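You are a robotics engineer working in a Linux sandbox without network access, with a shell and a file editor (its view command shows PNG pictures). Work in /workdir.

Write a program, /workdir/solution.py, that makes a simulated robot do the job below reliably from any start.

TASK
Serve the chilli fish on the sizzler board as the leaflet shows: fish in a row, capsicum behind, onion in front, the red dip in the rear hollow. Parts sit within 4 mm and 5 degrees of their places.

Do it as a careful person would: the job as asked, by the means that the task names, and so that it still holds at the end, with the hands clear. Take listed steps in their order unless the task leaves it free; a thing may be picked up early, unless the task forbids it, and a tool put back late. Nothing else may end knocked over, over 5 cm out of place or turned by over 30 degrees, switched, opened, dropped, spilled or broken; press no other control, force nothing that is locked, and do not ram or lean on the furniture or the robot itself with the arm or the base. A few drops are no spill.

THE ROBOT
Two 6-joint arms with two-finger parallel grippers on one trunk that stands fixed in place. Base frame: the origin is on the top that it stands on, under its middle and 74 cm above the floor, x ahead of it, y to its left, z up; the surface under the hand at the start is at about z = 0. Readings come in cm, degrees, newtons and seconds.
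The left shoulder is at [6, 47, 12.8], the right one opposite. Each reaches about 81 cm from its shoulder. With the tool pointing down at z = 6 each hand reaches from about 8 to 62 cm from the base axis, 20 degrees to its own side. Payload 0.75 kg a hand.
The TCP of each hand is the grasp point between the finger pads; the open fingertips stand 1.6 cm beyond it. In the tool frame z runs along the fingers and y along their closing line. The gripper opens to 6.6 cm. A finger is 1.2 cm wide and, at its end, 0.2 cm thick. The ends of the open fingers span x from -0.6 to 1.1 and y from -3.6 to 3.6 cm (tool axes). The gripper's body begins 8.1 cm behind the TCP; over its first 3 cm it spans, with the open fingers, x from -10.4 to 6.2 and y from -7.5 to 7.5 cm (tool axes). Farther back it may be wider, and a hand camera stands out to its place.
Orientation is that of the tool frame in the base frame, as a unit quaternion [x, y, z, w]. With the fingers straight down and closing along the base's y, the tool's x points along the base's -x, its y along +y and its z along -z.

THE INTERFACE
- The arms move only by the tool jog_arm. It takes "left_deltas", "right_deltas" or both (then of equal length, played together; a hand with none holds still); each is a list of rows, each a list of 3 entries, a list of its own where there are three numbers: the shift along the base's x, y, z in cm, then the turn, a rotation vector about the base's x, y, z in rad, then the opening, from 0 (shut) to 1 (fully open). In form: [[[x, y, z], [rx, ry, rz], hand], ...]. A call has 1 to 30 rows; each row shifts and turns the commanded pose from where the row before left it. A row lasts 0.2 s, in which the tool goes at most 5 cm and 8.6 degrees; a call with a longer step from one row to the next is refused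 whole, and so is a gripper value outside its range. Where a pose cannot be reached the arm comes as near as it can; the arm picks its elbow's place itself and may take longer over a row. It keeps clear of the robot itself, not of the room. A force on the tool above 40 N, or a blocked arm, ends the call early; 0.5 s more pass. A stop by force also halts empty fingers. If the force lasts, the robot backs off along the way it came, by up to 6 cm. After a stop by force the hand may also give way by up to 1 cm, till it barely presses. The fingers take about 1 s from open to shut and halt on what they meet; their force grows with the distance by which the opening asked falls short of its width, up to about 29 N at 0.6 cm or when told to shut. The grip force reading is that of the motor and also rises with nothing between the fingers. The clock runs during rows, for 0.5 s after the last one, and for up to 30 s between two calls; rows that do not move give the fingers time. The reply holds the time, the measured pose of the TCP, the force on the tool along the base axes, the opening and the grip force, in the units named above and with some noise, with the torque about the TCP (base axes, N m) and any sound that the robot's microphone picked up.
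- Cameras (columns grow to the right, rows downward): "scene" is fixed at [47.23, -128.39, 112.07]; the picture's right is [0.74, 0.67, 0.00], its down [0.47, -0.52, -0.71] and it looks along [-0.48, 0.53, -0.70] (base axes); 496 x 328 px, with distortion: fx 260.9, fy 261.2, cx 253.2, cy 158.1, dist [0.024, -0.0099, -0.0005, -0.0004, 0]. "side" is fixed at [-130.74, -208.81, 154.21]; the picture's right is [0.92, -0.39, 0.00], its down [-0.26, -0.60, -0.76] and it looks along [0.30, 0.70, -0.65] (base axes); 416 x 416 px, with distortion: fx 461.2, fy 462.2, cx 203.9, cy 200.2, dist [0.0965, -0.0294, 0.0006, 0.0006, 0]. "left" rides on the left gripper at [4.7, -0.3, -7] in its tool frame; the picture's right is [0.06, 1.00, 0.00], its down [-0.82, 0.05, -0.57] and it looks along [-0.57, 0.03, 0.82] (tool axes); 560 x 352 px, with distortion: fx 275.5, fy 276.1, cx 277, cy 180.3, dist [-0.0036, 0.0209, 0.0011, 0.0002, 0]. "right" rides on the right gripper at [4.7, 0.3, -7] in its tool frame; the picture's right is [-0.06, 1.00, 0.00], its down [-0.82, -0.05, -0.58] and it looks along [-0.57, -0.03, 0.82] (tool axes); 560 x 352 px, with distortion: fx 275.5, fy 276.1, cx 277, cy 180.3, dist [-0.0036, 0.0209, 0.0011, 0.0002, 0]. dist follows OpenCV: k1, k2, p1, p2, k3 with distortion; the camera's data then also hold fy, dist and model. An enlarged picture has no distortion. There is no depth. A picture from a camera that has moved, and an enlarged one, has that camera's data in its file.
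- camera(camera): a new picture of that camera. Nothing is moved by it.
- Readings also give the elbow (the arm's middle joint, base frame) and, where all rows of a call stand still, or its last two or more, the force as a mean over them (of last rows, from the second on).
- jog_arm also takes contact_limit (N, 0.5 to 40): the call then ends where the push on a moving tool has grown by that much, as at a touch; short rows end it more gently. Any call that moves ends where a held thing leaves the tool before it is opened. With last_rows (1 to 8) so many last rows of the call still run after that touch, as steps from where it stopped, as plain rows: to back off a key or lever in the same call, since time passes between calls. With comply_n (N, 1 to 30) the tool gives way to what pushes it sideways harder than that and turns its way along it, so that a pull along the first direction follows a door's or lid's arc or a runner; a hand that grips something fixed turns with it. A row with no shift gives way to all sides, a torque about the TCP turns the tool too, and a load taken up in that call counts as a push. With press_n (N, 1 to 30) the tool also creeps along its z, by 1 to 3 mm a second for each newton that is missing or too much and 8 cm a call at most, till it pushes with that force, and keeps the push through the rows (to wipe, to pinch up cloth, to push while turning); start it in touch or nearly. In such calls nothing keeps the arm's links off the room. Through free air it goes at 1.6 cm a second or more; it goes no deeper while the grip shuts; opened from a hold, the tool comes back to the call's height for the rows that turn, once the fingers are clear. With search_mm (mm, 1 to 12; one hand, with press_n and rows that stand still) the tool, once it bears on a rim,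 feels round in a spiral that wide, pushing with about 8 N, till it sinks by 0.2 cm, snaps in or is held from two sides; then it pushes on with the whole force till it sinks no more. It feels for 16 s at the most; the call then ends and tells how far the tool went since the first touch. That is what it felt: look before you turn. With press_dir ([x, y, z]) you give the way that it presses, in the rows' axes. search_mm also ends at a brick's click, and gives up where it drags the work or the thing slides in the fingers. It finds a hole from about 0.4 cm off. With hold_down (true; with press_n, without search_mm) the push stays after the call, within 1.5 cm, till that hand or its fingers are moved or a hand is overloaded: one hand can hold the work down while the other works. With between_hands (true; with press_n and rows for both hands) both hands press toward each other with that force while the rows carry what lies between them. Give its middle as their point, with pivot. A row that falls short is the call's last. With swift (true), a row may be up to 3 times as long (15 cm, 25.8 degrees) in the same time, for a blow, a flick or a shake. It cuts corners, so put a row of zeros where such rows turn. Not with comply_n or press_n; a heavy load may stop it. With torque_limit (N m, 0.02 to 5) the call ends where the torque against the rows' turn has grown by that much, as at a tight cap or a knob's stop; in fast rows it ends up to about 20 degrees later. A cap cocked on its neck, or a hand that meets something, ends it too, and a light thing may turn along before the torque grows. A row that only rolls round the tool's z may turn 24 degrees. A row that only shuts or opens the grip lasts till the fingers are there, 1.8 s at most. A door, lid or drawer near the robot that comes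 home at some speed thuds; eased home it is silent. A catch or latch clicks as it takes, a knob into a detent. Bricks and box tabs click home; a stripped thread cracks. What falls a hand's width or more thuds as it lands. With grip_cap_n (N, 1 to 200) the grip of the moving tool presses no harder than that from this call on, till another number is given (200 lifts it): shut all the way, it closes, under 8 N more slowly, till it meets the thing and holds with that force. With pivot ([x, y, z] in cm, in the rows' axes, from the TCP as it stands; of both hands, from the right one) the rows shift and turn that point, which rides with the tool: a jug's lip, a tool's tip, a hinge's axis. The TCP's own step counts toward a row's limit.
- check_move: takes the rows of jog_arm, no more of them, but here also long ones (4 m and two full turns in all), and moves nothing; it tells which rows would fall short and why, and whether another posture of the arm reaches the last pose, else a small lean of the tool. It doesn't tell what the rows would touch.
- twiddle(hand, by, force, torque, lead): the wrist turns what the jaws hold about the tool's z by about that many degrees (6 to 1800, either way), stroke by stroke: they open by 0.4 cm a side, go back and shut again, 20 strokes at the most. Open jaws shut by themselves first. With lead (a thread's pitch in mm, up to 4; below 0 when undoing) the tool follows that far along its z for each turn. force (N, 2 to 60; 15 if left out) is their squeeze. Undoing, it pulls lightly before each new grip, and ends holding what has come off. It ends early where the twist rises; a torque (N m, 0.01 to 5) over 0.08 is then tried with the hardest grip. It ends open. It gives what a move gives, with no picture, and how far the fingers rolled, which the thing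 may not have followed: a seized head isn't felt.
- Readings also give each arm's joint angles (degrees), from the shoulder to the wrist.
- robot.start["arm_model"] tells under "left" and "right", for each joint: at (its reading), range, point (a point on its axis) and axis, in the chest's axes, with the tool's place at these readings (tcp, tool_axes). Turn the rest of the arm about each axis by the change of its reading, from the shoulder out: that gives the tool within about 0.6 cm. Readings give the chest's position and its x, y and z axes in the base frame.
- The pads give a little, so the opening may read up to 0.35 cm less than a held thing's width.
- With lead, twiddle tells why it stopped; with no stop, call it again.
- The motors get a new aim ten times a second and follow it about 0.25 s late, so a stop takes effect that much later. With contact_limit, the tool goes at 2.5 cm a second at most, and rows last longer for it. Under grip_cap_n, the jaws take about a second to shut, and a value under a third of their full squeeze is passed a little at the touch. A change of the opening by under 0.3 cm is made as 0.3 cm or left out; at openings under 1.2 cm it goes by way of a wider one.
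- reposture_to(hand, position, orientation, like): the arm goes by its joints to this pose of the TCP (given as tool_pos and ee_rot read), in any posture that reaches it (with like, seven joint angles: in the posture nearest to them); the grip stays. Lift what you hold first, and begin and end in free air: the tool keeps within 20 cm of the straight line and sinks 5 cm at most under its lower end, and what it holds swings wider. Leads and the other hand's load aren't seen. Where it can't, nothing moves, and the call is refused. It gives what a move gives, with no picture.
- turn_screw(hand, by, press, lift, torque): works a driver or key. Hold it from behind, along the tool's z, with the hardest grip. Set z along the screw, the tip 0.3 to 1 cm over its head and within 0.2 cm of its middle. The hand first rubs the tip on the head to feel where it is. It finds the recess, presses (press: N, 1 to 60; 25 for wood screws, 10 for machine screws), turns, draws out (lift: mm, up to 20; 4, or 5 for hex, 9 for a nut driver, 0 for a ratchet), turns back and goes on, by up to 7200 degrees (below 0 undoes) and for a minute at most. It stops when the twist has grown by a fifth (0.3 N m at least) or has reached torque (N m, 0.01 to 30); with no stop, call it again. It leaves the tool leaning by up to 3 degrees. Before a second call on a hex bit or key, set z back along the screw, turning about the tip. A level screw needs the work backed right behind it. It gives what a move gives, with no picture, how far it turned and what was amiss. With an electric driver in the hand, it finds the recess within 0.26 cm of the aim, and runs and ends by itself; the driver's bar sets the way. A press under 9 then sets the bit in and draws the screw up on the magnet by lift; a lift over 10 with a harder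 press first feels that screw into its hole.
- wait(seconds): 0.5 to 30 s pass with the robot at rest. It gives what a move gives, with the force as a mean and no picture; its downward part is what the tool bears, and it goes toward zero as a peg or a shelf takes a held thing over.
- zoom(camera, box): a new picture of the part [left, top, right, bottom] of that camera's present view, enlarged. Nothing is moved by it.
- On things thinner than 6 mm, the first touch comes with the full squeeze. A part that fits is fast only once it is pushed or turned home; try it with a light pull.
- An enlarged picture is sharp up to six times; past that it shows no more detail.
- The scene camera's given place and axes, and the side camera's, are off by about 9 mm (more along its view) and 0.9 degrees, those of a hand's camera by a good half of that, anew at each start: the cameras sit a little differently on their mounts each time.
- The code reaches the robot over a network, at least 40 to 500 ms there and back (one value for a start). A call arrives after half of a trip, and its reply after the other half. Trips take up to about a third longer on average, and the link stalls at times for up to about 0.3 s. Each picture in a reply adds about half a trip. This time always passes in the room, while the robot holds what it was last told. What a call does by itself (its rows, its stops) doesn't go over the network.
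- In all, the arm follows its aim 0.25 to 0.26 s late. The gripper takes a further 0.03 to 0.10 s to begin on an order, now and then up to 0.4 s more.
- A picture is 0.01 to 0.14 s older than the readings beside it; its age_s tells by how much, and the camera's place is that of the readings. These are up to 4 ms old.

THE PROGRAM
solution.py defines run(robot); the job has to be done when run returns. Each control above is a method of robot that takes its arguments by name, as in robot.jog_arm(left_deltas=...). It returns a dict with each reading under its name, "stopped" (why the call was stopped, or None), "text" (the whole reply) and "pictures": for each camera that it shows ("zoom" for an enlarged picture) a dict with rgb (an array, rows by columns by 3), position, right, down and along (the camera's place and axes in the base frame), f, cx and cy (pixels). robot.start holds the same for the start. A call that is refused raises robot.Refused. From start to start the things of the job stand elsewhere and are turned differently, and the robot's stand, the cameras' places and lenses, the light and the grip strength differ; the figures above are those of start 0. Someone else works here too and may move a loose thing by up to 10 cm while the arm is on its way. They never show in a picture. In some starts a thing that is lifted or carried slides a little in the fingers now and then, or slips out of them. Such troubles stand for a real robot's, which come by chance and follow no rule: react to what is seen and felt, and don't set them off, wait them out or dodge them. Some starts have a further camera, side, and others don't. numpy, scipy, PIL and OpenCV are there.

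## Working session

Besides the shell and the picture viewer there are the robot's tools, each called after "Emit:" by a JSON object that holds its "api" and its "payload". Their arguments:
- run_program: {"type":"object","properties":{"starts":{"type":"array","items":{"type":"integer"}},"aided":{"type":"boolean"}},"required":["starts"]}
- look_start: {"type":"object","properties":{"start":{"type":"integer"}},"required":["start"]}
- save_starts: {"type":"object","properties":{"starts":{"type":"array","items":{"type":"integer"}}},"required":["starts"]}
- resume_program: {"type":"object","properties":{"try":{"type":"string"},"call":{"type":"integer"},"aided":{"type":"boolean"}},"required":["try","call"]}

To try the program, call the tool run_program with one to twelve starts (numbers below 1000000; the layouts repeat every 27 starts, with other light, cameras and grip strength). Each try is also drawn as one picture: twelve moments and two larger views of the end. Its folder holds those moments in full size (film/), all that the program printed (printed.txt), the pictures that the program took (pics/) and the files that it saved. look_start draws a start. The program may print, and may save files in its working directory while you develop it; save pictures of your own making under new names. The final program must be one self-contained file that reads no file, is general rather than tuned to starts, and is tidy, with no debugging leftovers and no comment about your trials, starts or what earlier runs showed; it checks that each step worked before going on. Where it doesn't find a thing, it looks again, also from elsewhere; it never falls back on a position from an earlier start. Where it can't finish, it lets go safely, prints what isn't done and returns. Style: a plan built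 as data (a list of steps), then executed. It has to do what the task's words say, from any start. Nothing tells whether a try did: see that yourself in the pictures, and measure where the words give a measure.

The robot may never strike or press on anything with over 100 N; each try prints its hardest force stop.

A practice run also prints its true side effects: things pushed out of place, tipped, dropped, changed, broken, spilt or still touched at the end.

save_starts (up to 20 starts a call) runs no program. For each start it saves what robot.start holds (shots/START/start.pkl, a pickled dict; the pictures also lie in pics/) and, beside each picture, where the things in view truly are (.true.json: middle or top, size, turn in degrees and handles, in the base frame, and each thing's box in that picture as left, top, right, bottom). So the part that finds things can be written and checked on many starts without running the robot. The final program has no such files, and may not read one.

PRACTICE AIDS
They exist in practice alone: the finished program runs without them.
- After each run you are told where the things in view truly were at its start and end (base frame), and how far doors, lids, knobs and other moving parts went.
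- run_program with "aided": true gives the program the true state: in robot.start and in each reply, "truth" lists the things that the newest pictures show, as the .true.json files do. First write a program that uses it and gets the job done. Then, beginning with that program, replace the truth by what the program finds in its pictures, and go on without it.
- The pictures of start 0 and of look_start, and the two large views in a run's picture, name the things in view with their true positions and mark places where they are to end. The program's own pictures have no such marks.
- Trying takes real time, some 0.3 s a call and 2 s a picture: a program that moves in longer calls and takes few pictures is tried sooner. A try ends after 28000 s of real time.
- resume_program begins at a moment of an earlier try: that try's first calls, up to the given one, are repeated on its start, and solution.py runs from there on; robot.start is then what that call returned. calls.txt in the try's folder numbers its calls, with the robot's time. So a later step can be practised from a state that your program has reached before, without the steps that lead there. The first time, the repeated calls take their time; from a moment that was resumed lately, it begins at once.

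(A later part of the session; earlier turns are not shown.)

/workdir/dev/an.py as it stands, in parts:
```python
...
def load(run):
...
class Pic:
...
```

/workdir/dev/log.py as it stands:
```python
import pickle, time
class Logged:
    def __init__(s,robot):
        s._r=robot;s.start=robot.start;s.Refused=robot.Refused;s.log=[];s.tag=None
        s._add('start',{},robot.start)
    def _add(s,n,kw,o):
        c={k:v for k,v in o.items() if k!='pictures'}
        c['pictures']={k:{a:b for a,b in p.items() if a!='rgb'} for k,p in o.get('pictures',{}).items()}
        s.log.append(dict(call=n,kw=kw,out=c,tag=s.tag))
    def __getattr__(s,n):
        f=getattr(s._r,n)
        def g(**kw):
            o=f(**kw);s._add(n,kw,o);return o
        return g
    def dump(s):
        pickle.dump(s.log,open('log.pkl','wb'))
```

```bash
cd /workdir; mkdir -p src; cat > src/10_geom.py <<'E'
import cv2
import numpy as np
from scipy import ndimage
from scipy.spatial import ConvexHull, cKDTree
from scipy.spatial.transform import Rotation


# ------------------------------------------------------------------ geometry
# Poses are 4 x 4 matrices in cm; yaws are in degrees.

UP = np.array([0.0, 0.0, 1.0])
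DOWN = np.diag([-1.0, 1.0, -1.0])


def turn(rotvec):
    return cv2.Rodrigues(np.asarray(rotvec, float))[0]


def rotvec_of(matrix):
    return Rotation.from_matrix(matrix[:3, :3]).as_rotvec()


def pose(position=(0, 0, 0), rotation=np.eye(3)):
    result = np.eye(4)
    result[:3, :3], result[:3, 3] = rotation, position
    return result


def flat(x=0.0, y=0.0, z=0.0, yaw=0.0):
    """The pose of something that stands level."""
    return pose((x, y, z), turn(UP * np.radians(yaw)))


def nudge(step):
    """The pose for a shift and a rotation vector (rad), six numbers in all."""
    return pose(step[:3], turn(step[3:]))


def inverse(frame):
    return pose(-frame[:3, :3].T @ frame[:3, 3], frame[:3, :3].T)


def place(frame, points):
    return np.asarray(points, float) @ frame[:3, :3].T + frame[:3, 3]


def moved(frame, shift):
    return pose(frame[:3, 3] + shift, frame[:3, :3])


def yaw_of(frame):
    return np.degrees(np.arctan2(frame[1, 0] - frame[0, 1], frame[0, 0] + frame[1, 1]))


def tilt_of(frame):
    return np.degrees(np.arccos(np.clip(frame[2, 2], -1, 1)))


def wrap(angle, period=360.0):
    return (angle + period / 2) % period - period / 2


def unit(vectors):
    return vectors / (np.linalg.norm(vectors, axis=-1, keepdims=True) + 1e-12)


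def at_height(points, z):
    return np.c_[points, np.zeros(len(points)) + z]


def tool_pose(position, yaw=0.0, lean=0.0):
    """Fingers down, the camera looking toward yaw; lean tips the fingers that way."""
    return pose(position, turn(UP * np.radians(yaw)) @ turn([0, -np.radians(lean), 0]) @ DOWN)


E
cat > dev/arm1.py <<'E'
JOINTS = [0, 1, 3, 4, 5, 6]
DEAD_BAND = np.radians([0.12, 0.95, 0.42, 0.08, 0.12, 0.15])
WEIGHT = np.array([1, 1, 1, 20, 20, 20.0])
FULL_GAP = 6.6


def gap_between(frame, goal):
    return np.r_[goal[:3, 3] - frame[:3, 3], cv2.Rodrigues(goal[:3, :3] @ frame[:3, :3].T)[0].ravel()]


class Arm:
    def __init__(self, robot, side):
        self.robot, self.side = robot, side
        model = robot.start["arm_model"][side]
        chest = np.array(robot.start["chest position"], float)
        self.rest = np.radians(model["at"])[JOINTS]
        self.range = np.radians(model["range"])[JOINTS]
        self.points = np.array(model["point"])[JOINTS] + chest
        self.axes = unit(np.array(model["axis"], float)[JOINTS])
        self.tool = pose(model["tcp"] + chest, Rotation.from_matrix(np.transpose(model["tool_axes"])).as_matrix())
        self.lag = np.zeros(6)
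        self.grip = 1.0
        self.read(robot.start)

    def forward(self, q):
        frame, points, axes = np.eye(4), [], []
        for point, axis, angle in zip(self.points, self.axes, q - self.rest):
            points.append(frame[:3, :3] @ point + frame[:3, 3])
            axes.append(frame[:3, :3] @ axis)
            rotation = turn(axis * angle)
            frame = frame @ pose(point - rotation @ point, rotation)
        return frame @ self.tool, np.array(points), np.array(axes)

    def solve(self, goal, q):
        q = np.array(q, float)
        for _ in range(60):
            frame, points, axes = self.forward(q)
            error = gap_between(frame, goal) * WEIGHT
            if np.abs(error).max() < 1e-3:
                break
            jacobian = np.vstack([np.cross(axes, frame[:3, 3] - points).T, 20 * axes.T])
            step = np.linalg.solve(jacobian.T @ jacobian + 0.05 * np.eye(6), jacobian.T @ error)
            q += step * min(1, 0.3 / np.abs(step).max())
        inside = (q > self.range[:, 0] + 0.05).all() and (q < self.range[:, 1] - 0.05).all()
        return q, inside and np.abs(error).max() < 0.01

    def read(self, reply):
        self.reply = reply
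        self.pose = pose(reply[self.side + "_tool_pos"], Rotation.from_quat(reply[self.side + "_ee_rot"]).as_matrix())
        self.q = self.solve(self.pose, np.radians(reply[self.side + "_joint angles"])[JOINTS])[0]
        self.gap = reply[self.side + "_finger_gap"]

    def path(self, goal, step):
        start = self.pose
        yaw = [yaw_of(frame @ pose(rotation=DOWN)) for frame in (start, goal)]
        shoulder = self.points[1]
        bearing = [np.degrees(np.arctan2(*(frame[:3, 3] - shoulder)[1::-1])) for frame in (start, goal)]
        yaw = [b + wrap(a - b) for a, b in zip(yaw, bearing)]
        lean = [rotvec_of(frame[:3, :3] @ tool_pose(UP, a)[:3, :3].T) for frame, a in zip((start, goal), yaw)]
        angle = abs(yaw[1] - yaw[0]) + np.degrees(np.linalg.norm(lean[1] - lean[0]))
        count = int(np.ceil(max(np.linalg.norm(goal[:3, 3] - start[:3, 3]) / step, angle / min(6.0, 4 * step), 1)))
        q, result = self.q, []
        for share in np.arange(1, count + 1) / count:
            mix = lambda pair: pair[0] + share * (pair[1] - pair[0])
            frame = pose(mix((start[:3, 3], goal[:3, 3])), turn(mix(lean)) @ tool_pose(UP, mix(yaw))[:3, :3])
            q, reached = self.solve(frame, q)
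            if not reached:
                return None
            result.append(q)
        return result

    def follow(self, path, **options):
        while path:
            part, path = path[:28], path[28:]
            first = before = self.q
            lag = self.lag.copy()
            aim = first_aim = first + lag
            rows = []
            for q in part:
                push = np.clip((q - before) / np.radians(0.08), -1, 1)
                lag = lag + np.abs(push) * (np.sign(push) * DEAD_BAND - lag)
                step = gap_between(self.forward(aim)[0], self.forward(q + lag)[0])
                pieces = int(np.ceil(max(np.linalg.norm(step[:3]) / 4.8, np.linalg.norm(step[3:]) / 0.145, 1e-6)))
                rows += [[list(step[:3] / pieces), list(step[3:] / pieces), self.grip]] * pieces
                aim, before = q + lag, q
            while rows:
                self.read(self.robot.jog_arm(**{self.side + "_deltas": rows[:30]}, **options))
                rows = rows[30:]
            self.lag = np.clip(aim - self.q, -DEAD_BAND, DEAD_BAND)

    def go(self, goal, step=3.0, within=None, show=False):
        for attempt in range(6):
            path = self.path(goal, step)
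            if path is None:
                print('unreachable', goal[:3, 3])
                return False
            self.follow(path)
            error = gap_between(self.pose, goal)
            if show: print(attempt, np.round(error[:3], 2), np.round(np.degrees(error[3:]), 2), np.round(np.degrees(self.lag), 2))
            if within is None or np.abs(error * WEIGHT * [1,1,1,.4,.4,.4]).max() < within:
                break
        return True

    def set_gap(self, gap, **options):
        self.grip = float(np.clip(gap / FULL_GAP, 0, 1))
        self.read(self.robot.jog_arm(**{self.side + "_deltas": [[[0, 0, 0], [0, 0, 0], self.grip]] * 2}, **options))

    def snap(self):
        return self.robot.camera(camera=self.side)['pictures'][self.side]

CAM=np.array([4.7,0,-7]);AL=np.array([-0.57,0,0.82])
def view(a,t,dist,yaw,lean,off=12):
    R=tool_pose(UP,yaw,lean)[:3,:3];d=R@turn([0,np.radians(off),0])@AL
    p=np.array(t)-d*dist-R@CAM
    return a.go(pose(p,R))
def truth(reply,name):
    return [t for t in reply['truth'] if name in t['name']]
def run(robot):
    robot=Logged(robot)
    try: main(robot)
    finally: robot.dump()
E
cat src/10_geom.py dev/log.py dev/arm1.py > solution.py; cat >> solution.py <<'E'
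def main(robot):
    L=Arm(robot,'left');R=Arm(robot,'right')
    b=np.array(truth(robot.start,'board')[0]['centre']);b[2]=2
    R.go(tool_pose([28,-40,22],0));L.go(tool_pose([28,40,22],0))
    for a,sg in ((R,-1),(L,1)):
        robot.tag='finger'
        a.go(tool_pose([24,sg*14,15],-sg*115,0))
        for g in (6.6,4.5,2.5,0):
            a.set_gap(g);a.snap()
        a.set_gap(6.6)
        robot.tag='board'
        for yaw,lean,dist in [(0,0,34),(0,-12,30),(-60,0,30),(-90,-10,36),(-90,5,24),(-130,-10,34),(-30,0,20),(45,-10,30),(90,-20,30),(-90,-15,26)]:
            if view(a,b,dist,sg*yaw,lean): a.snap()
        robot.tag='fine'
        p=np.array([30,sg*10,9.])
        a.go(tool_pose(p,0),within=0.05,show=True)
        for d in ([0,0,-2],[.3,0,0],[0,.2,.3],[0,0,-.3],[-.15,-.1,0]):
            p=p+d;print(d);a.go(tool_pose(p,0),step=.5,within=0.05,show=True)
        robot.tag='tray'
        for y in (22,36):
            a.go(tool_pose([36,b[1]+sg*(y+(10 if sg>0 else 4)),24],0,-12));a.snap()
        a.go(tool_pose([28,sg*40,22],0))
E
```

```text
(no output)
```

Emit:
{"api": "run_program", "payload": {"starts": [1,7,8,18], "aided": true}}

```text
start 1: the program ran to its end; ended at 125 s after 107 calls; force stops 0; side effects: none; picture: runs/008_start1/film.png
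truly, at the start (base frame, cm): wooden sizzler board middle [33.7, 3.3, 1.0], turned -92.0 degrees; black sizzler dish middle [38.5, 41.8, 1.4], turned 0.0 degrees; glazed chilli fish piece middle [28.0, -24.4, 1.6], turned -10.0 degrees; glazed chilli fish piece middle [28.2, -30.8, 1.6], turned 15.0 degrees; glazed chilli fish piece middle [28.0, -37.4, 1.6], turned -20.0 degrees; glazed chilli fish piece middle [35.3, -24.6, 1.6], turned 10.0 degrees; glazed chilli fish piece middle [35.5, -31.1, 1.6], turned -5.0 degrees; capsicum chunk middle [43.3, -34.2, 1.3], turned 178.0 degrees; capsicum chunk middle [49.3, -33.6, 1.3], turned 43.0 degrees; red onion chunk middle [49.8, -22.0, 1.3], turned -57.0 degrees; red onion chunk middle [47.1, -28.7, 1.3], turned -179.0 degrees; glass of chilli dip middle [48.3, 30.3, 2.1], turned -90.0 degrees; glass of soy dip middle [39.3, 30.3, 2.1], turned -90.0 degrees; lime half middle [30.0, 30.3, 1.5], turned -90.0 degrees; black handled serving spoon middle [43.1, -39.4, 1.1], turned -180.0 degrees; white food tray middle [38.5, -31.6, 0.7], turned -90.0 degrees
truly, at the end (base frame, cm): wooden sizzler board middle [33.7, 3.3, 1.0], turned -92.0 degrees; black sizzler dish middle [38.5, 41.8, 1.4], turned 0.0 degrees; glazed chilli fish piece middle [28.0, -24.4, 1.6], turned -10.0 degrees; glazed chilli fish piece middle [28.2, -30.8, 1.6], turned 15.0 degrees; glazed chilli fish piece middle [28.0, -37.4, 1.6], turned -20.0 degrees; glazed chilli fish piece middle [35.3, -24.6, 1.6], turned 10.0 degrees; glazed chilli fish piece middle [35.5, -31.1, 1.6], turned -5.0 degrees; capsicum chunk middle [43.3, -34.2, 1.3], turned 178.0 degrees; capsicum chunk middle [49.3, -33.6, 1.3], turned 43.0 degrees; red onion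 chunk middle [49.8, -22.0, 1.3], turned -57.0 degrees; red onion chunk middle [47.1, -28.7, 1.3], turned -179.0 degrees; glass of chilli dip middle [48.3, 30.3, 2.1], turned -90.0 degrees; glass of soy dip middle [39.3, 30.3, 2.1], turned -90.0 degrees; lime half middle [30.0, 30.3, 1.5], turned -90.0 degrees; black handled serving spoon middle [43.1, -39.4, 1.1], turned -180.0 degrees; grey serving tray middle [38.5, 38.2, 0.7], turned -90.0 degrees
27.39996094]
unreachable [33.7         4.09752117 19.74646801]
0 [ 0.36 -0.3  -0.68] [-0.11 -2.86 -0.23] [ 0.12  0.95  0.42 -0.08 -0.12  0.15]
1 [ 0.04 -0.1  -0.05] [-0.23 -0.23  0.34] [ 0.12  0.95  0.42 -0.08 -0.12  0.15]
2 [-0.01 -0.01  0.26] [0.11 0.46 0.34] [-0.01  0.95 -0.19  0.08  0.12  0.15]
3 [ 0.03 -0.08  0.27] [-0.23  0.23  0.  ] [-0.12  0.88 -0.42  0.08  0.12 -0.08]
4 [-0.03 -0.15  0.02] [-0.11 -0.46 -0.23] [ 0.12 -0.75 -0.41 -0.08 -0.12  0.02]
5 [-0.1  -0.01 -0.15] [ 0.   -0.23 -0.23] [ 0.12 -0.9   0.11 -0.08 -0.12  0.15]
[0, 0, -2]
0 [-0.05  0.11 -0.09] [-0.    0.34 -0.23] [-0.03  0.92  0.42  0.08 -0.12 -0.15]
1 [-0.03  0.09  0.07] [0.   0.34 0.23] [-0.12  0.09  0.42  0.08  0.12 -0.15]
2 [0.09 0.   0.12] [-0.23  0.    0.11] [-0.12 -0.95  0.36  0.08  0.1  -0.15]
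3 [ 0.08 -0.04  0.15] [ 0.   -0.23  0.23] [-0.09 -0.95 -0.41 -0.08  0.12  0.15]
4 [ 0.05 -0.04  0.12] [ 0.   -0.11 -0.23] [-0.   -0.95 -0.42 -0.08  0.12 -0.02]
5 [-0.02  0.02  0.  ] [0.11 0.   0.  ] [ 0.06 -0.94 -0.42 -0.08  0.12 -0.09]
[0.3, 0, 0]
0 [ 0.1   0.07 -0.15] [0.34 0.11 0.  ] [-0.12  0.95 -0.42 -0.08  0.12 -0.15]
1 [-0.01 -0.09 -0.06] [ 0.   -0.11  0.  ] [-0.    0.95 -0.42 -0.08  0.01  0.01]
2 [-0.1   0.01  0.  ] [ 0.   -0.11  0.  ] [ 0.12  0.8  -0.18 -0.08 -0.12  0.15]
3 [-0.09 -0.01  0.04] [-0.23 -0.11 -0.11] [ 0.12 -0.95  0.42 -0.05 -0.12  0.11]
4 [0.02 0.03 0.05] [-0.23 -0.11  0.  ] [ 0.06 -0.95  0.42  0.04 -0.12 -0.08]
[0, 0.2, 0.3]
0 [ 0.05 -0.01  0.08] [-0.11  0.11 -0.11] [-0.12 -0.95  0.28  0.08  0.11 -0.15]
1 [-0.14 -0.05 -0.03] [ 0.23 -0.11  0.46] [ 0.12 -0.91 -0.42 -0.08  0.12  0.15]
2 [-0.23  0.01 -0.11] [ 0.34  0.23 -0.11] [ 0.12 -0.01 -0.27 -0.08  0.12  0.15]
3 [ 0.08 -0.03  0.01] [-0.11  0.11 -0.23] [-0.02  0.95  0.23  0.08  0.12 -0.15]
4 [ 0.1  -0.04  0.06] [-0.34 -0.   -0.23] [-0.12  0.88 -0.42  0.08 -0.08 -0.15]
5 [ 0.05  0.14 -0.08] [0.11 0.   0.34] [-0.12 -0.66 -0.19  0.01 -0.12  0.1 ]
[0, 0, -0.3]
0 [ 0.08  0.   -0.02] [ 0.   -0.11  0.11] [-0.12  0.95  0.38 -0.08 -0.12  0.15]
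1 [ 0.04 -0.09  0.09] [-0.23 -0.23 -0.11] [-0.07  0.86 -0.1  -0.08 -0.12  0.11]
2 [-0.12  0.07 -0.03] [ 0.11  0.11 -0.11] [ 0.12 -0.95 -0.05 -0.04 -0.08 -0.07]
3 [-0.07 -0.07  0.08] [0.11 0.23 0.  ] [ 0.12 -0.84  0.08  0.08  0.12 -0.12]
4 [ 0.04 -0.14  0.04] [-0.23  0.    0.  ] [ 0.12  0.95 -0.42  0.08  0.07 -0.13]
5 [-0.01 -0.02 -0.02] [0.11 0.11 0.  ] [ 0.12  0.95 -0.42  0.08  0.12 -0.15]
[-0.15, -0.1, 0]
0 [-0.03 -0.04 -0.01] [0.11 0.11 0.  ] [ 0.12  0.95 -0.42  0.08  0.12  0.15]

start 7: the program ran to its end; ended at 175 s after 118 calls; force stops 0; side effects: none; picture: runs/008_start7/film.png
truly, at the start (base frame, cm): wooden sizzler board middle [35.9, -1.6, 1.0], turned -92.0 degrees; black sizzler dish middle [36.6, 36.8, 1.4], turned 1.0 degrees; glazed chilli fish piece middle [27.1, -26.0, 1.6], turned -50.0 degrees; glazed chilli fish piece middle [27.2, -34.7, 1.6], turned 15.0 degrees; glazed chilli fish piece middle [27.3, -44.6, 1.6], turned 166.0 degrees; glazed chilli fish piece middle [34.3, -28.5, 1.6], turned 10.0 degrees; glazed chilli fish piece middle [33.5, -37.6, 1.6], turned 83.0 degrees; capsicum chunk middle [40.7, -31.2, 1.3], turned 8.0 degrees; capsicum chunk middle [42.7, -49.1, 0.9], turned -116.0 degrees; red onion chunk middle [49.4, -31.1, 1.3], turned 59.0 degrees; red onion chunk middle [49.7, -38.2, 1.3], turned -15.0 degrees; glass of chilli dip middle [46.6, 25.5, 2.1], turned -89.0 degrees; glass of soy dip middle [37.6, 25.3, 2.1], turned -89.0 degrees; black handled serving spoon middle [42.0, -43.3, 1.1], turned -180.0 degrees; white food tray middle [37.5, -35.5, 0.7], turned -90.0 degrees; sizzler leaflet middle [64.1, 1.1, 13.3], turned -91.0 degrees
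truly, at the end (base frame, cm): wooden sizzler board middle [35.9, -1.6, 1.0], turned -92.0 degrees; black sizzler dish middle [36.6, 36.8, 1.4], turned 1.0 degrees; glazed chilli fish piece middle [27.1, -26.0, 1.6], turned -50.0 degrees; glazed chilli fish piece middle [27.2, -34.7, 1.6], turned 15.0 degrees; glazed chilli fish piece middle [27.3, -44.6, 1.6], turned 166.0 degrees; glazed chilli fish piece middle [34.3, -28.5, 1.6], turned 10.0 degrees; glazed chilli fish piece middle [33.5, -37.6, 1.6], turned 83.0 degrees; capsicum chunk middle [40.7, -31.2, 1.3], turned 8.0 degrees; capsicum chunk middle [42.7, -49.1, 0.9], turned -116.0 degrees; red onion chunk middle [49.4, -31.1, 1.3], turned 59.0 degrees; red onion chunk middle [49.7, -38.2, 1.3], turned -15.0 degrees; glass of chilli dip middle [46.6, 25.5, 2.1], turned -89.0 degrees; glass of soy dip middle [37.6, 25.3, 2.1], turned -89.0 degrees; lime half middle [28.3, 25.1, 1.5], turned -89.0 degrees; black handled serving spoon middle [42.0, -43.3, 1.1], turned -180.0 degrees; grey serving tray middle [36.7, 33.2, 0.7], turned -89.0 degrees
 0.12 -0.15]
4 [-0.2   0.06 -0.14] [0.57 0.34 0.  ] [ 0.07  0.95 -0.42  0.05  0.12  0.04]
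5 [-0.13 -0.05 -0.1 ] [0.23 0.23 0.  ] [ 0.12  0.95 -0.42  0.08  0.12  0.15]
[0, 0, -2]
0 [ 0.1  -0.3   0.23] [-0.46 -0.34  0.11] [ 0.12  0.95 -0.08  0.04 -0.12  0.15]
1 [ 0.17 -0.26  0.26] [-0.57 -0.34 -0.34] [ 0.11  0.89 -0.42  0.   -0.12 -0.15]
2 [-0.04  0.15 -0.1 ] [ 0.23  0.11 -0.23] [ 0.03 -0.48 -0.17 -0.01 -0.09 -0.15]
3 [-0.04  0.17 -0.13] [0.23 0.23 0.23] [-0.12 -0.66  0.42  0.04  0.04 -0.06]
4 [-0.01  0.12 -0.14] [0.11 0.11 0.11] [-0.12 -0.65  0.42  0.08 -0.03  0.15]
5 [ 0.01  0.04 -0.09] [0. 0. 0.] [-0.12 -0.38  0.42  0.08 -0.12  0.11]
[0.3, 0, 0]
0 [ 0.07 -0.03  0.32] [-0.23 -0.34  0.11] [-0.1   0.59 -0.42 -0.08 -0.05  0.05]
1 [-0.07  0.04  0.11] [-0.23 -0.11 -0.23] [-0.02 -0.95 -0.06 -0.05 -0.12 -0.06]
2 [ 0.02 -0.07  0.13] [ 0.    0.   -0.23] [ 0.07 -0.92  0.11  0.    0.12 -0.15]
3 [ 0.06 -0.08  0.06] [-0.11  0.   -0.11] [ 0.05 -0.26 -0.42  0.07  0.12 -0.15]
4 [ 0.05 -0.05  0.02] [-0.11  0.    0.46] [-0.07  0.88 -0.42  0.08  0.09  0.15]
5 [ 0.04  0.01 -0.05] [0.   0.11 0.34] [-0.12  0.95 -0.42  0.08  0.05  0.15]
[0, 0.2, 0.3]
0 [-0.07  0.08 -0.13] [ 0.34  0.   -0.23] [-0.02 -0.87  0.42 -0.08  0.12  0.1 ]
1 [ 0.03 -0.08 -0.01] [ 0.   -0.11  0.11] [ 0.12  0.95  0.26 -0.08  0.1   0.15]
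2 [-0.03 -0.11 -0.09] [-0.23  0.    0.11] [ 0.12  0.95 -0.36  0.06 -0.12  0.15]
3 [-0.02  0.01 -0.12] [ 0.11  0.   -0.23] [ 0.12  0.95  0.28  0.01 -0.12 -0.01]
4 [ 0.05 -0.07  0.16] [ 0.    0.   -0.11] [ 0.12  0.95  0.02 -0.07  0.12 -0.15]
5 [ 0.19 -0.08  0.17] [-0.23 -0.23  0.11] [-0.02  0.93 -0.42 -0.08  0.12 -0.13]
[0, 0, -0.3]
0 [ 0.06  0.11 -0.1 ] [0.11 0.11 0.11] [-0.12  0.95 -0.32 -0.04 -0.12 -0.11]
1 [-0.06  0.14 -0.06] [0.34 0.23 0.  ] [-0.12  0.95  0.42  0.01  0.12 -0.15]
2 [ 0.02 -0.08  0.11] [0. 0. 0.] [-0.08  0.95  0.1   0.02  0.12 -0.11]
3 [ 0.04 -0.12  0.13] [-0.57 -0.34  0.  ] [ 0.04  0.66 -0.23  0.05 -0.12  0.02]
4 [ 0.07 -0.11  0.28] [-0.34 -0.23  0.  ] [ 0.07 -0.95  0.21  0.06 -0.09  0.05]
5 [ 0.02 -0.04  0.07] [0. 0. 0.] [ 0.08 -0.93 -0.42  0.06  0.12  0.06]
[-0.15, -0.1, 0]
0 [-0.11 -0.03  0.03] [0.23 0.11 0.11] [ 0.12 -0.22 -0.42  0.02  0.12  0.15]
1 [-0.09  0.03 -0.12] [ 0.11  0.11 -0.34] [ 0.12  0.87 -0.26  0.01  0.06 -0.15]
2 [0.1  0.08 0.06] [-0.23 -0.11 -0.11] [-0.06  0.7   0.42  0.07 -0.12 -0.15]
3 [0.09 0.08 0.09] [-0.11 -0.23  0.  ] [-0.12 -0.95  0.42 -0.06 -0.12 -0.15]
4 [0.04 0.01 0.03] [-0.23  0.    0.  ] [-0.12 -0.95  0.42  0.06 -0.12 -0.15]

start 8: the program ran to its end; ended at 146 s after 117 calls; force stops 0; side effects: none; picture: runs/008_start8/film.png
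truly, at the start (base frame, cm): wooden sizzler board middle [30.1, -2.9, 1.0], turned -92.0 degrees; black sizzler dish middle [33.6, 38.7, 1.4], turned -10.0 degrees; glazed chilli fish piece middle [22.0, -28.3, 1.6], turned -10.0 degrees; glazed chilli fish piece middle [22.2, -34.7, 1.6], turned 15.0 degrees; glazed chilli fish piece middle [22.0, -41.3, 1.6], turned -20.0 degrees; glazed chilli fish piece middle [29.3, -28.5, 1.6], turned 10.0 degrees; glazed chilli fish piece middle [29.5, -35.0, 1.6], turned -5.0 degrees; capsicum chunk middle [42.9, -35.5, 1.3], turned 78.0 degrees; capsicum chunk middle [33.5, -49.2, 0.9], turned -109.0 degrees; red onion chunk middle [35.3, -25.4, 1.3], turned -151.0 degrees; red onion chunk middle [36.9, -35.2, 1.3], turned 178.0 degrees; glass of chilli dip middle [41.2, 25.6, 2.1], turned -100.0 degrees; glass of soy dip middle [32.4, 27.2, 2.1], turned -100.0 degrees; lime half middle [23.2, 28.8, 1.5], turned -100.0 degrees; black handled serving spoon middle [37.0, -43.3, 1.1], turned -180.0 degrees; white food tray middle [32.5, -35.5, 0.7], turned -90.0 degrees
truly, at the end (base frame, cm): wooden sizzler board middle [30.1, -2.9, 1.0], turned -92.0 degrees; black sizzler dish middle [33.6, 38.7, 1.4], turned -10.0 degrees; glazed chilli fish piece middle [22.0, -28.3, 1.6], turned -10.0 degrees; glazed chilli fish piece middle [22.2, -34.7, 1.6], turned 15.0 degrees; glazed chilli fish piece middle [22.0, -41.3, 1.6], turned -20.0 degrees; glazed chilli fish piece middle [29.3, -28.5, 1.6], turned 10.0 degrees; glazed chilli fish piece middle [29.5, -35.0, 1.6], turned -5.0 degrees; capsicum chunk middle [42.9, -35.5, 1.3], turned 78.0 degrees; capsicum chunk middle [33.5, -49.2, 0.9], turned -109.0 degrees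; red onion chunk middle [35.3, -25.4, 1.3], turned -151.0 degrees; red onion chunk middle [36.9, -35.2, 1.3], turned 178.0 degrees; glass of chilli dip middle [41.2, 25.6, 2.1], turned -100.0 degrees; glass of soy dip middle [32.4, 27.2, 2.1], turned -100.0 degrees; lime half middle [23.2, 28.8, 1.5], turned -100.0 degrees; black handled serving spoon middle [37.0, -43.3, 1.1], turned -180.0 degrees; grey serving tray middle [33.0, 35.1, 0.7], turned -100.0 degrees
74297044  0.24976951 27.39996094]
unreachable [27.81854647 -5.18145353 23.50469486]
unreachable [30.1        -2.10247883 19.74646801]
0 [ 0.09 -0.27 -1.04] [-0.57 -3.32 -0.34] [ 0.12 -0.95  0.42 -0.08 -0.12  0.15]
1 [-0.05 -0.17  0.01] [ 0.   -0.34  0.34] [ 0.12 -0.87  0.27 -0.08 -0.12  0.15]
2 [ 0.01 -0.06  0.  ] [ 0.23  0.23 -0.11] [ 0.12  0.95 -0.42 -0.01  0.12  0.01]
3 [-0.06  0.09  0.02] [0.11 0.23 0.  ] [ 0.06  0.88 -0.35  0.08  0.12 -0.15]
4 [-0.02  0.05  0.01] [-0.11  0.11  0.  ] [-0.12 -0.83  0.42  0.08  0.04 -0.15]
5 [0.08 0.   0.08] [-0.23 -0.11  0.  ] [-0.12 -0.95  0.42  0.08 -0.12 -0.15]
[0, 0, -2]
0 [ 0.07 -0.09 -0.16] [ 0.23 -0.11  0.  ] [-0.03  0.95  0.12 -0.08 -0.09  0.03]
1 [ 0.08 -0.1   0.21] [-0.23 -0.23  0.11] [ 0.12  0.82 -0.42 -0.08  0.03  0.15]
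2 [-0.09  0.14 -0.04] [0.23 0.   0.11] [ 0.12 -0.95 -0.1  -0.08  0.1   0.15]
3 [-0.06  0.01 -0.02] [-0.23  0.34  0.11] [-0.01 -0.95  0.42  0.08  0.03 -0.04]
4 [-0.03  0.01 -0.02] [-0.23  0.34 -0.23] [-0.12 -0.95  0.42  0.08 -0.12 -0.15]
[0.3, 0, 0]
0 [ 0.1  -0.03  0.01] [ 0.34 -0.34 -0.23] [ 0.01  0.95 -0.42 -0.08  0.12 -0.05]
1 [ 0.    0.13 -0.01] [ 0.34 -0.34 -0.11] [ 0.12  0.83 -0.2  -0.08  0.12  0.15]
2 [-0.08 -0.02  0.04] [-0.23  0.23  0.11] [ 0.08 -0.95  0.42  0.08  0.07  0.09]
3 [-0.03 -0.04  0.06] [-0.23  0.11  0.11] [-0.07 -0.95  0.42  0.08 -0.12 -0.11]
4 [ 0.05  0.04 -0.01] [ 0.11 -0.11  0.  ] [-0.1  -0.93  0.41 -0.08 -0.1  -0.06]
5 [ 0.    0.01 -0.03] [ 0.23 -0.11  0.  ] [-0.01 -0.45  0.27 -0.08  0.08  0.15]
[0, 0.2, 0.3]
0 [-0.05  0.04 -0.02] [0.11 0.23 0.23] [-0.11 -0.91  0.39  0.06  0.12  0.15]
1 [-0.08 -0.06 -0.04] [ 0.    0.23 -0.11] [-0.07  0.22  0.    0.08  0.12  0.  ]
2 [-0.01 -0.09 -0.1 ] [-0.34 -0.11 -0.23] [ 0.06  0.93 -0.18  0.08 -0.12 -0.15]
3 [-0.01 -0.01  0.01] [-0.23 -0.23  0.11] [ 0.12  0.23  0.42  0.01 -0.12  0.04]
[0, 0, -0.3]
0 [-0.01  0.03 -0.1 ] [0.11 0.   0.11] [ 0.12  0.5   0.42 -0.08 -0.12  0.15]
1 [ 0.1  -0.01  0.19] [0.11 0.11 0.11] [ 0.    0.95 -0.08 -0.04  0.12  0.13]
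2 [ 0.14 -0.1   0.17] [-0.23  0.   -0.11] [-0.12  0.95 -0.42  0.08  0.12 -0.15]
3 [0.05 0.   0.03] [ 0.    0.11 -0.11] [-0.12  0.95 -0.42  0.08  0.12 -0.15]
4 [-0.09 -0.01 -0.07] [ 0.23 -0.23 -0.11] [ 0.12  0.95 -0.3  -0.08  0.05  0.12]
5 [-0.14 -0.05 -0.06] [ 0.11 -0.11 -0.23] [ 0.12  0.95  0.42 -0.08 -0.12  0.15]
[-0.15, -0.1, 0]
0 [-0.01 -0.03  0.  ] [-0.23  0.23  0.46] [ 0.01  0.94  0.42  0.08 -0.12  0.15]
1 [ 0.02 -0.01  0.04] [-0.23  0.    0.11] [-0.12  0.71  0.42  0.08 -0.12  0.14]

start 18: the program ran to its end; ended at 152 s after 115 calls; force stops 0; side effects: none; picture: runs/008_start18/film.png
truly, at the start (base frame, cm): wooden sizzler board middle [35.0, 7.4, 1.0], turned -88.0 degrees; black sizzler dish middle [38.0, 47.3, 1.4], turned 0.0 degrees; glazed chilli fish piece middle [27.0, -18.3, 1.6], turned -10.0 degrees; glazed chilli fish piece middle [36.7, -39.1, 1.2], turned -178.0 degrees; glazed chilli fish piece middle [30.3, -39.2, 1.2], turned -168.0 degrees; glazed chilli fish piece middle [34.3, -18.5, 1.6], turned 10.0 degrees; glazed chilli fish piece middle [34.5, -25.0, 1.6], turned -5.0 degrees; capsicum chunk middle [42.9, -27.1, 1.3], turned 12.0 degrees; capsicum chunk middle [26.3, -33.0, 1.3], turned -86.0 degrees; red onion chunk middle [47.5, -18.0, 1.3], turned -75.0 degrees; red onion chunk middle [49.6, -27.5, 1.3], turned 10.0 degrees; glass of chilli dip middle [47.9, 35.8, 2.1], turned -90.0 degrees; glass of soy dip middle [38.9, 35.8, 2.1], turned -90.0 degrees; black handled serving spoon middle [42.0, -33.3, 1.1], turned -180.0 degrees; sizzler leaflet middle [63.5, 8.0, 13.3], turned -90.0 degrees; white food tray middle [37.5, -25.5, 0.7], turned -90.0 degrees
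truly, at the end (base frame, cm): wooden sizzler board middle [35.0, 7.4, 1.0], turned -88.0 degrees; black sizzler dish middle [38.0, 47.3, 1.4], turned 0.0 degrees; glazed chilli fish piece middle [27.0, -18.3, 1.6], turned -10.0 degrees; glazed chilli fish piece middle [36.7, -39.1, 1.2], turned -178.0 degrees; glazed chilli fish piece middle [30.3, -39.2, 1.2], turned -168.0 degrees; glazed chilli fish piece middle [34.3, -18.5, 1.6], turned 10.0 degrees; glazed chilli fish piece middle [34.5, -25.0, 1.6], turned -5.0 degrees; capsicum chunk middle [42.9, -27.1, 1.3], turned 12.0 degrees; capsicum chunk middle [26.3, -33.0, 1.3], turned -86.0 degrees; red onion chunk middle [47.5, -18.0, 1.3], turned -75.0 degrees; red onion chunk middle [49.6, -27.5, 1.3], turned 10.0 degrees; glass of chilli dip middle [47.9, 35.8, 2.1], turned -90.0 degrees; glass of soy dip middle [38.9, 35.8, 2.1], turned -90.0 degrees; lime half middle [29.6, 35.8, 1.5], turned -90.0 degrees; black handled serving spoon middle [42.0, -33.3, 1.1], turned -180.0 degrees; grey serving tray middle [38.0, 43.7, 0.7], turned -90.0 degrees
-0.33  0.08  0.12 -0.03]
3 [0.01 0.08 0.  ] [0.23 0.23 0.  ] [-0.05  0.95  0.28  0.08  0.1  -0.15]
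4 [ 0.06 -0.04 -0.02] [ 0.   -0.23 -0.11] [-0.12  0.89 -0.28 -0.08 -0.12  0.04]
5 [0.06 0.04 0.16] [ 0.   -0.23  0.11] [-0.07 -0.66  0.21 -0.08  0.04  0.15]
unreachable [35.         11.95436686 29.34759398]
0 [-0.02 -0.08  1.18] [-1.83 -0.57  0.46] [-0.04 -0.95  0.42  0.08 -0.12  0.15]
1 [ 0.08  0.05 -0.05] [ 0.23 -0.23 -0.23] [-0.1  -0.87  0.4  -0.08 -0.11  0.05]
2 [ 0.07  0.07 -0.01] [ 0.23 -0.11 -0.23] [-0.07  0.95  0.12 -0.08  0.06 -0.15]
3 [-0.06  0.   -0.02] [0.   0.34 0.11] [-0.12  0.95 -0.36  0.08  0.12 -0.15]
4 [-0.07  0.01 -0.02] [0.   0.34 0.11] [-0.12  0.95 -0.42  0.08  0.12 -0.15]
5 [ 0.11 -0.06 -0.03] [-0.23 -0.34 -0.  ] [-0.12  0.93 -0.33 -0.08 -0.12 -0.1 ]
[0, 0, -2]
0 [ 0.18 -0.12 -0.16] [ 0.   -0.23  0.  ] [-0.12  0.95  0.13 -0.08 -0.12  0.08]
1 [-0.02 -0.08  0.21] [ 0.   -0.11 -0.11] [ 0.    0.85 -0.42 -0.08  0.12  0.15]
2 [-0.06  0.02  0.12] [ 0.11  0.   -0.11] [ 0.12 -0.95 -0.42 -0.08  0.12  0.14]
3 [-0.07  0.03 -0.06] [-0.11 -0.11  0.  ] [ 0.12 -0.95 -0.03 -0.08 -0.12  0.15]
4 [ 0.    0.02 -0.06] [0.23 0.11 0.11] [ 0.12 -0.78  0.27 -0.08  0.11  0.15]
5 [ 0.03  0.02 -0.04] [0.23 0.11 0.11] [ 0.08  0.95 -0.42 -0.08  0.12  0.15]
[0.3, 0, 0]
0 [ 0.09  0.04 -0.05] [0.34 0.23 0.  ] [-0.12  0.95 -0.42 -0.08  0.12 -0.15]
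1 [-0.11  0.05 -0.11] [-0.34  0.23  0.11] [-0.12  0.75  0.13  0.08 -0.12 -0.15]
2 [-0.12  0.11 -0.13] [-0.23  0.    0.11] [-0.12 -0.95  0.42  0.08 -0.12 -0.09]
3 [0.01 0.   0.13] [ 0.11 -0.11 -0.11] [-0.06 -0.95  0.26 -0.08  0.12  0.1 ]
4 [ 0.   -0.01  0.11] [ 0.11  0.   -0.11] [ 0.11 -0.95 -0.42 -0.08  0.12  0.06]
5 [-0.03  0.03  0.03] [ 0.23  0.   -0.11] [ 0.12 -0.93 -0.42 -0.08  0.12 -0.07]
[0, 0.2, 0.3]
0 [ 0.01 -0.04 -0.01] [-0.11 -0.23 -0.23] [-0.03 -0.95  0.42 -0.08 -0.12 -0.15]
[0, 0, -0.3]
0 [ 0.   -0.18 -0.19] [-0.34  0.11  0.34] [ 0.11  0.95  0.39  0.08 -0.12  0.07]
1 [0.04 0.   0.  ] [0.   0.   0.11] [ 0.07  0.95  0.02  0.08 -0.1   0.15]
[-0.15, -0.1, 0]
0 [-0.08  0.04  0.11] [-0.11  0.    0.  ] [ 0.12  0.67 -0.12  0.08 -0.06  0.15]
1 [0.03 0.1  0.07] [-0.23  0.    0.  ] [-0.04 -0.95  0.42  0.08 -0.12 -0.06]
2 [0.06 0.05 0.09] [ 0.11 -0.23  0.  ] [-0.1  -0.95  0.39 -0.08 -0.02 -0.03]
3 [0.04 0.05 0.06] [ 0.11 -0.11  0.  ] [-0.07 -0.95  0.09 -0.08  0.12  0.15]
4 [ 0.   -0.06  0.03] [ 0.   -0.23 -0.11] [ 0.05 -0.95 -0.15 -0.08  0.05  0.15]
5 [-0.12 -0.11 -0.04] [-0.34  0.34 -0.11] [ 0.11 -0.94 -0.24  0.08 -0.12 -0.15]
```

```bash
cd /workdir; cat > dev/a3.py <<'E'
from an import *
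fs=[]
for s in (1,7,8,18):
    log=load(f'runs/008_start{s}')
    E=[e for e in log if e['call']=='camera' and e['tag']=='finger']
    for e in E:
        h=e['kw']['camera'];p=Pic(e['out']['pictures'][h]);o=e['state']
        R=Rot.from_quat(o[h+'_ee_rot']).as_matrix()
        if e is E[0] or e is E[4]: print(s,h,o[h+'_finger_gap'],R.T@(p.p-o[h+'_tool_pos']),(R.T@p.R).T.ravel(),p.f,p.c)
        if s==1 and h=='right' or s==8 and h=='left' and o[h+'_finger_gap']>4: fs.append(cv2.resize((255*(p.rgb[...,::-1]/255)**.6).astype(np.uint8),None,fx=1.2,fy=1.2))
    print([e['state'][e['kw']['camera']+'_finger_gap'] for e in E])
cv2.imwrite('pics/m.png',np.vstack([np.hstack(fs[i:i+2]) for i in (0,2,4)]))
E
python3 dev/a3.py
```

```text
1 right 6.61 [ 4.71   0.297 -7.033] [-0.058  0.998  0.001 -0.816 -0.047 -0.577 -0.576 -0.034  0.817] 275.5 [277.  180.3]
1 left 6.61 [ 4.773 -0.336 -7.035] [ 0.063  0.998  0.001 -0.818  0.052 -0.573 -0.572  0.035  0.819] 275.5 [277.  180.3]
[6.61, 4.5, 2.5, 0.0, 6.61, 4.5, 2.5, 0.0]
7 right 6.59 [ 4.706  0.309 -7.053] [-0.059  0.998 -0.001 -0.816 -0.049 -0.575 -0.574 -0.034  0.818] 275.5 [277.  180.3]
7 left 6.59 [ 4.922 -0.269 -6.903] [ 0.06   0.998  0.002 -0.816  0.05  -0.576 -0.576  0.033  0.817] 275.5 [277.  180.3]
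[6.59, 4.49, 2.5, 0.0, 6.59, 4.49, 2.5, 0.0]
8 right 6.59 [ 4.705  0.35  -7.031] [-0.061  0.998  0.    -0.817 -0.05  -0.575 -0.574 -0.035  0.818] 275.5 [277.  180.3]
8 left 6.59 [ 4.796 -0.311 -7.02 ] [ 0.058  0.998 -0.001 -0.816  0.047 -0.577 -0.576  0.035  0.817] 275.5 [277.  180.3]
[6.59, 4.5, 2.5, 0.0, 6.59, 4.5, 2.5, 0.0]
18 right 6.6 [ 4.74   0.34  -7.064] [-0.059  0.998  0.001 -0.817 -0.048 -0.575 -0.574 -0.035  0.818] 275.5 [277.  180.3]
18 left 6.6 [ 4.889 -0.357 -6.896] [ 0.06   0.998 -0.    -0.816  0.049 -0.575 -0.574  0.035  0.818] 275.5 [277.  180.3]
[6.6, 4.5, 2.51, 0.0, 6.6, 4.5, 2.51, 0.0]
```

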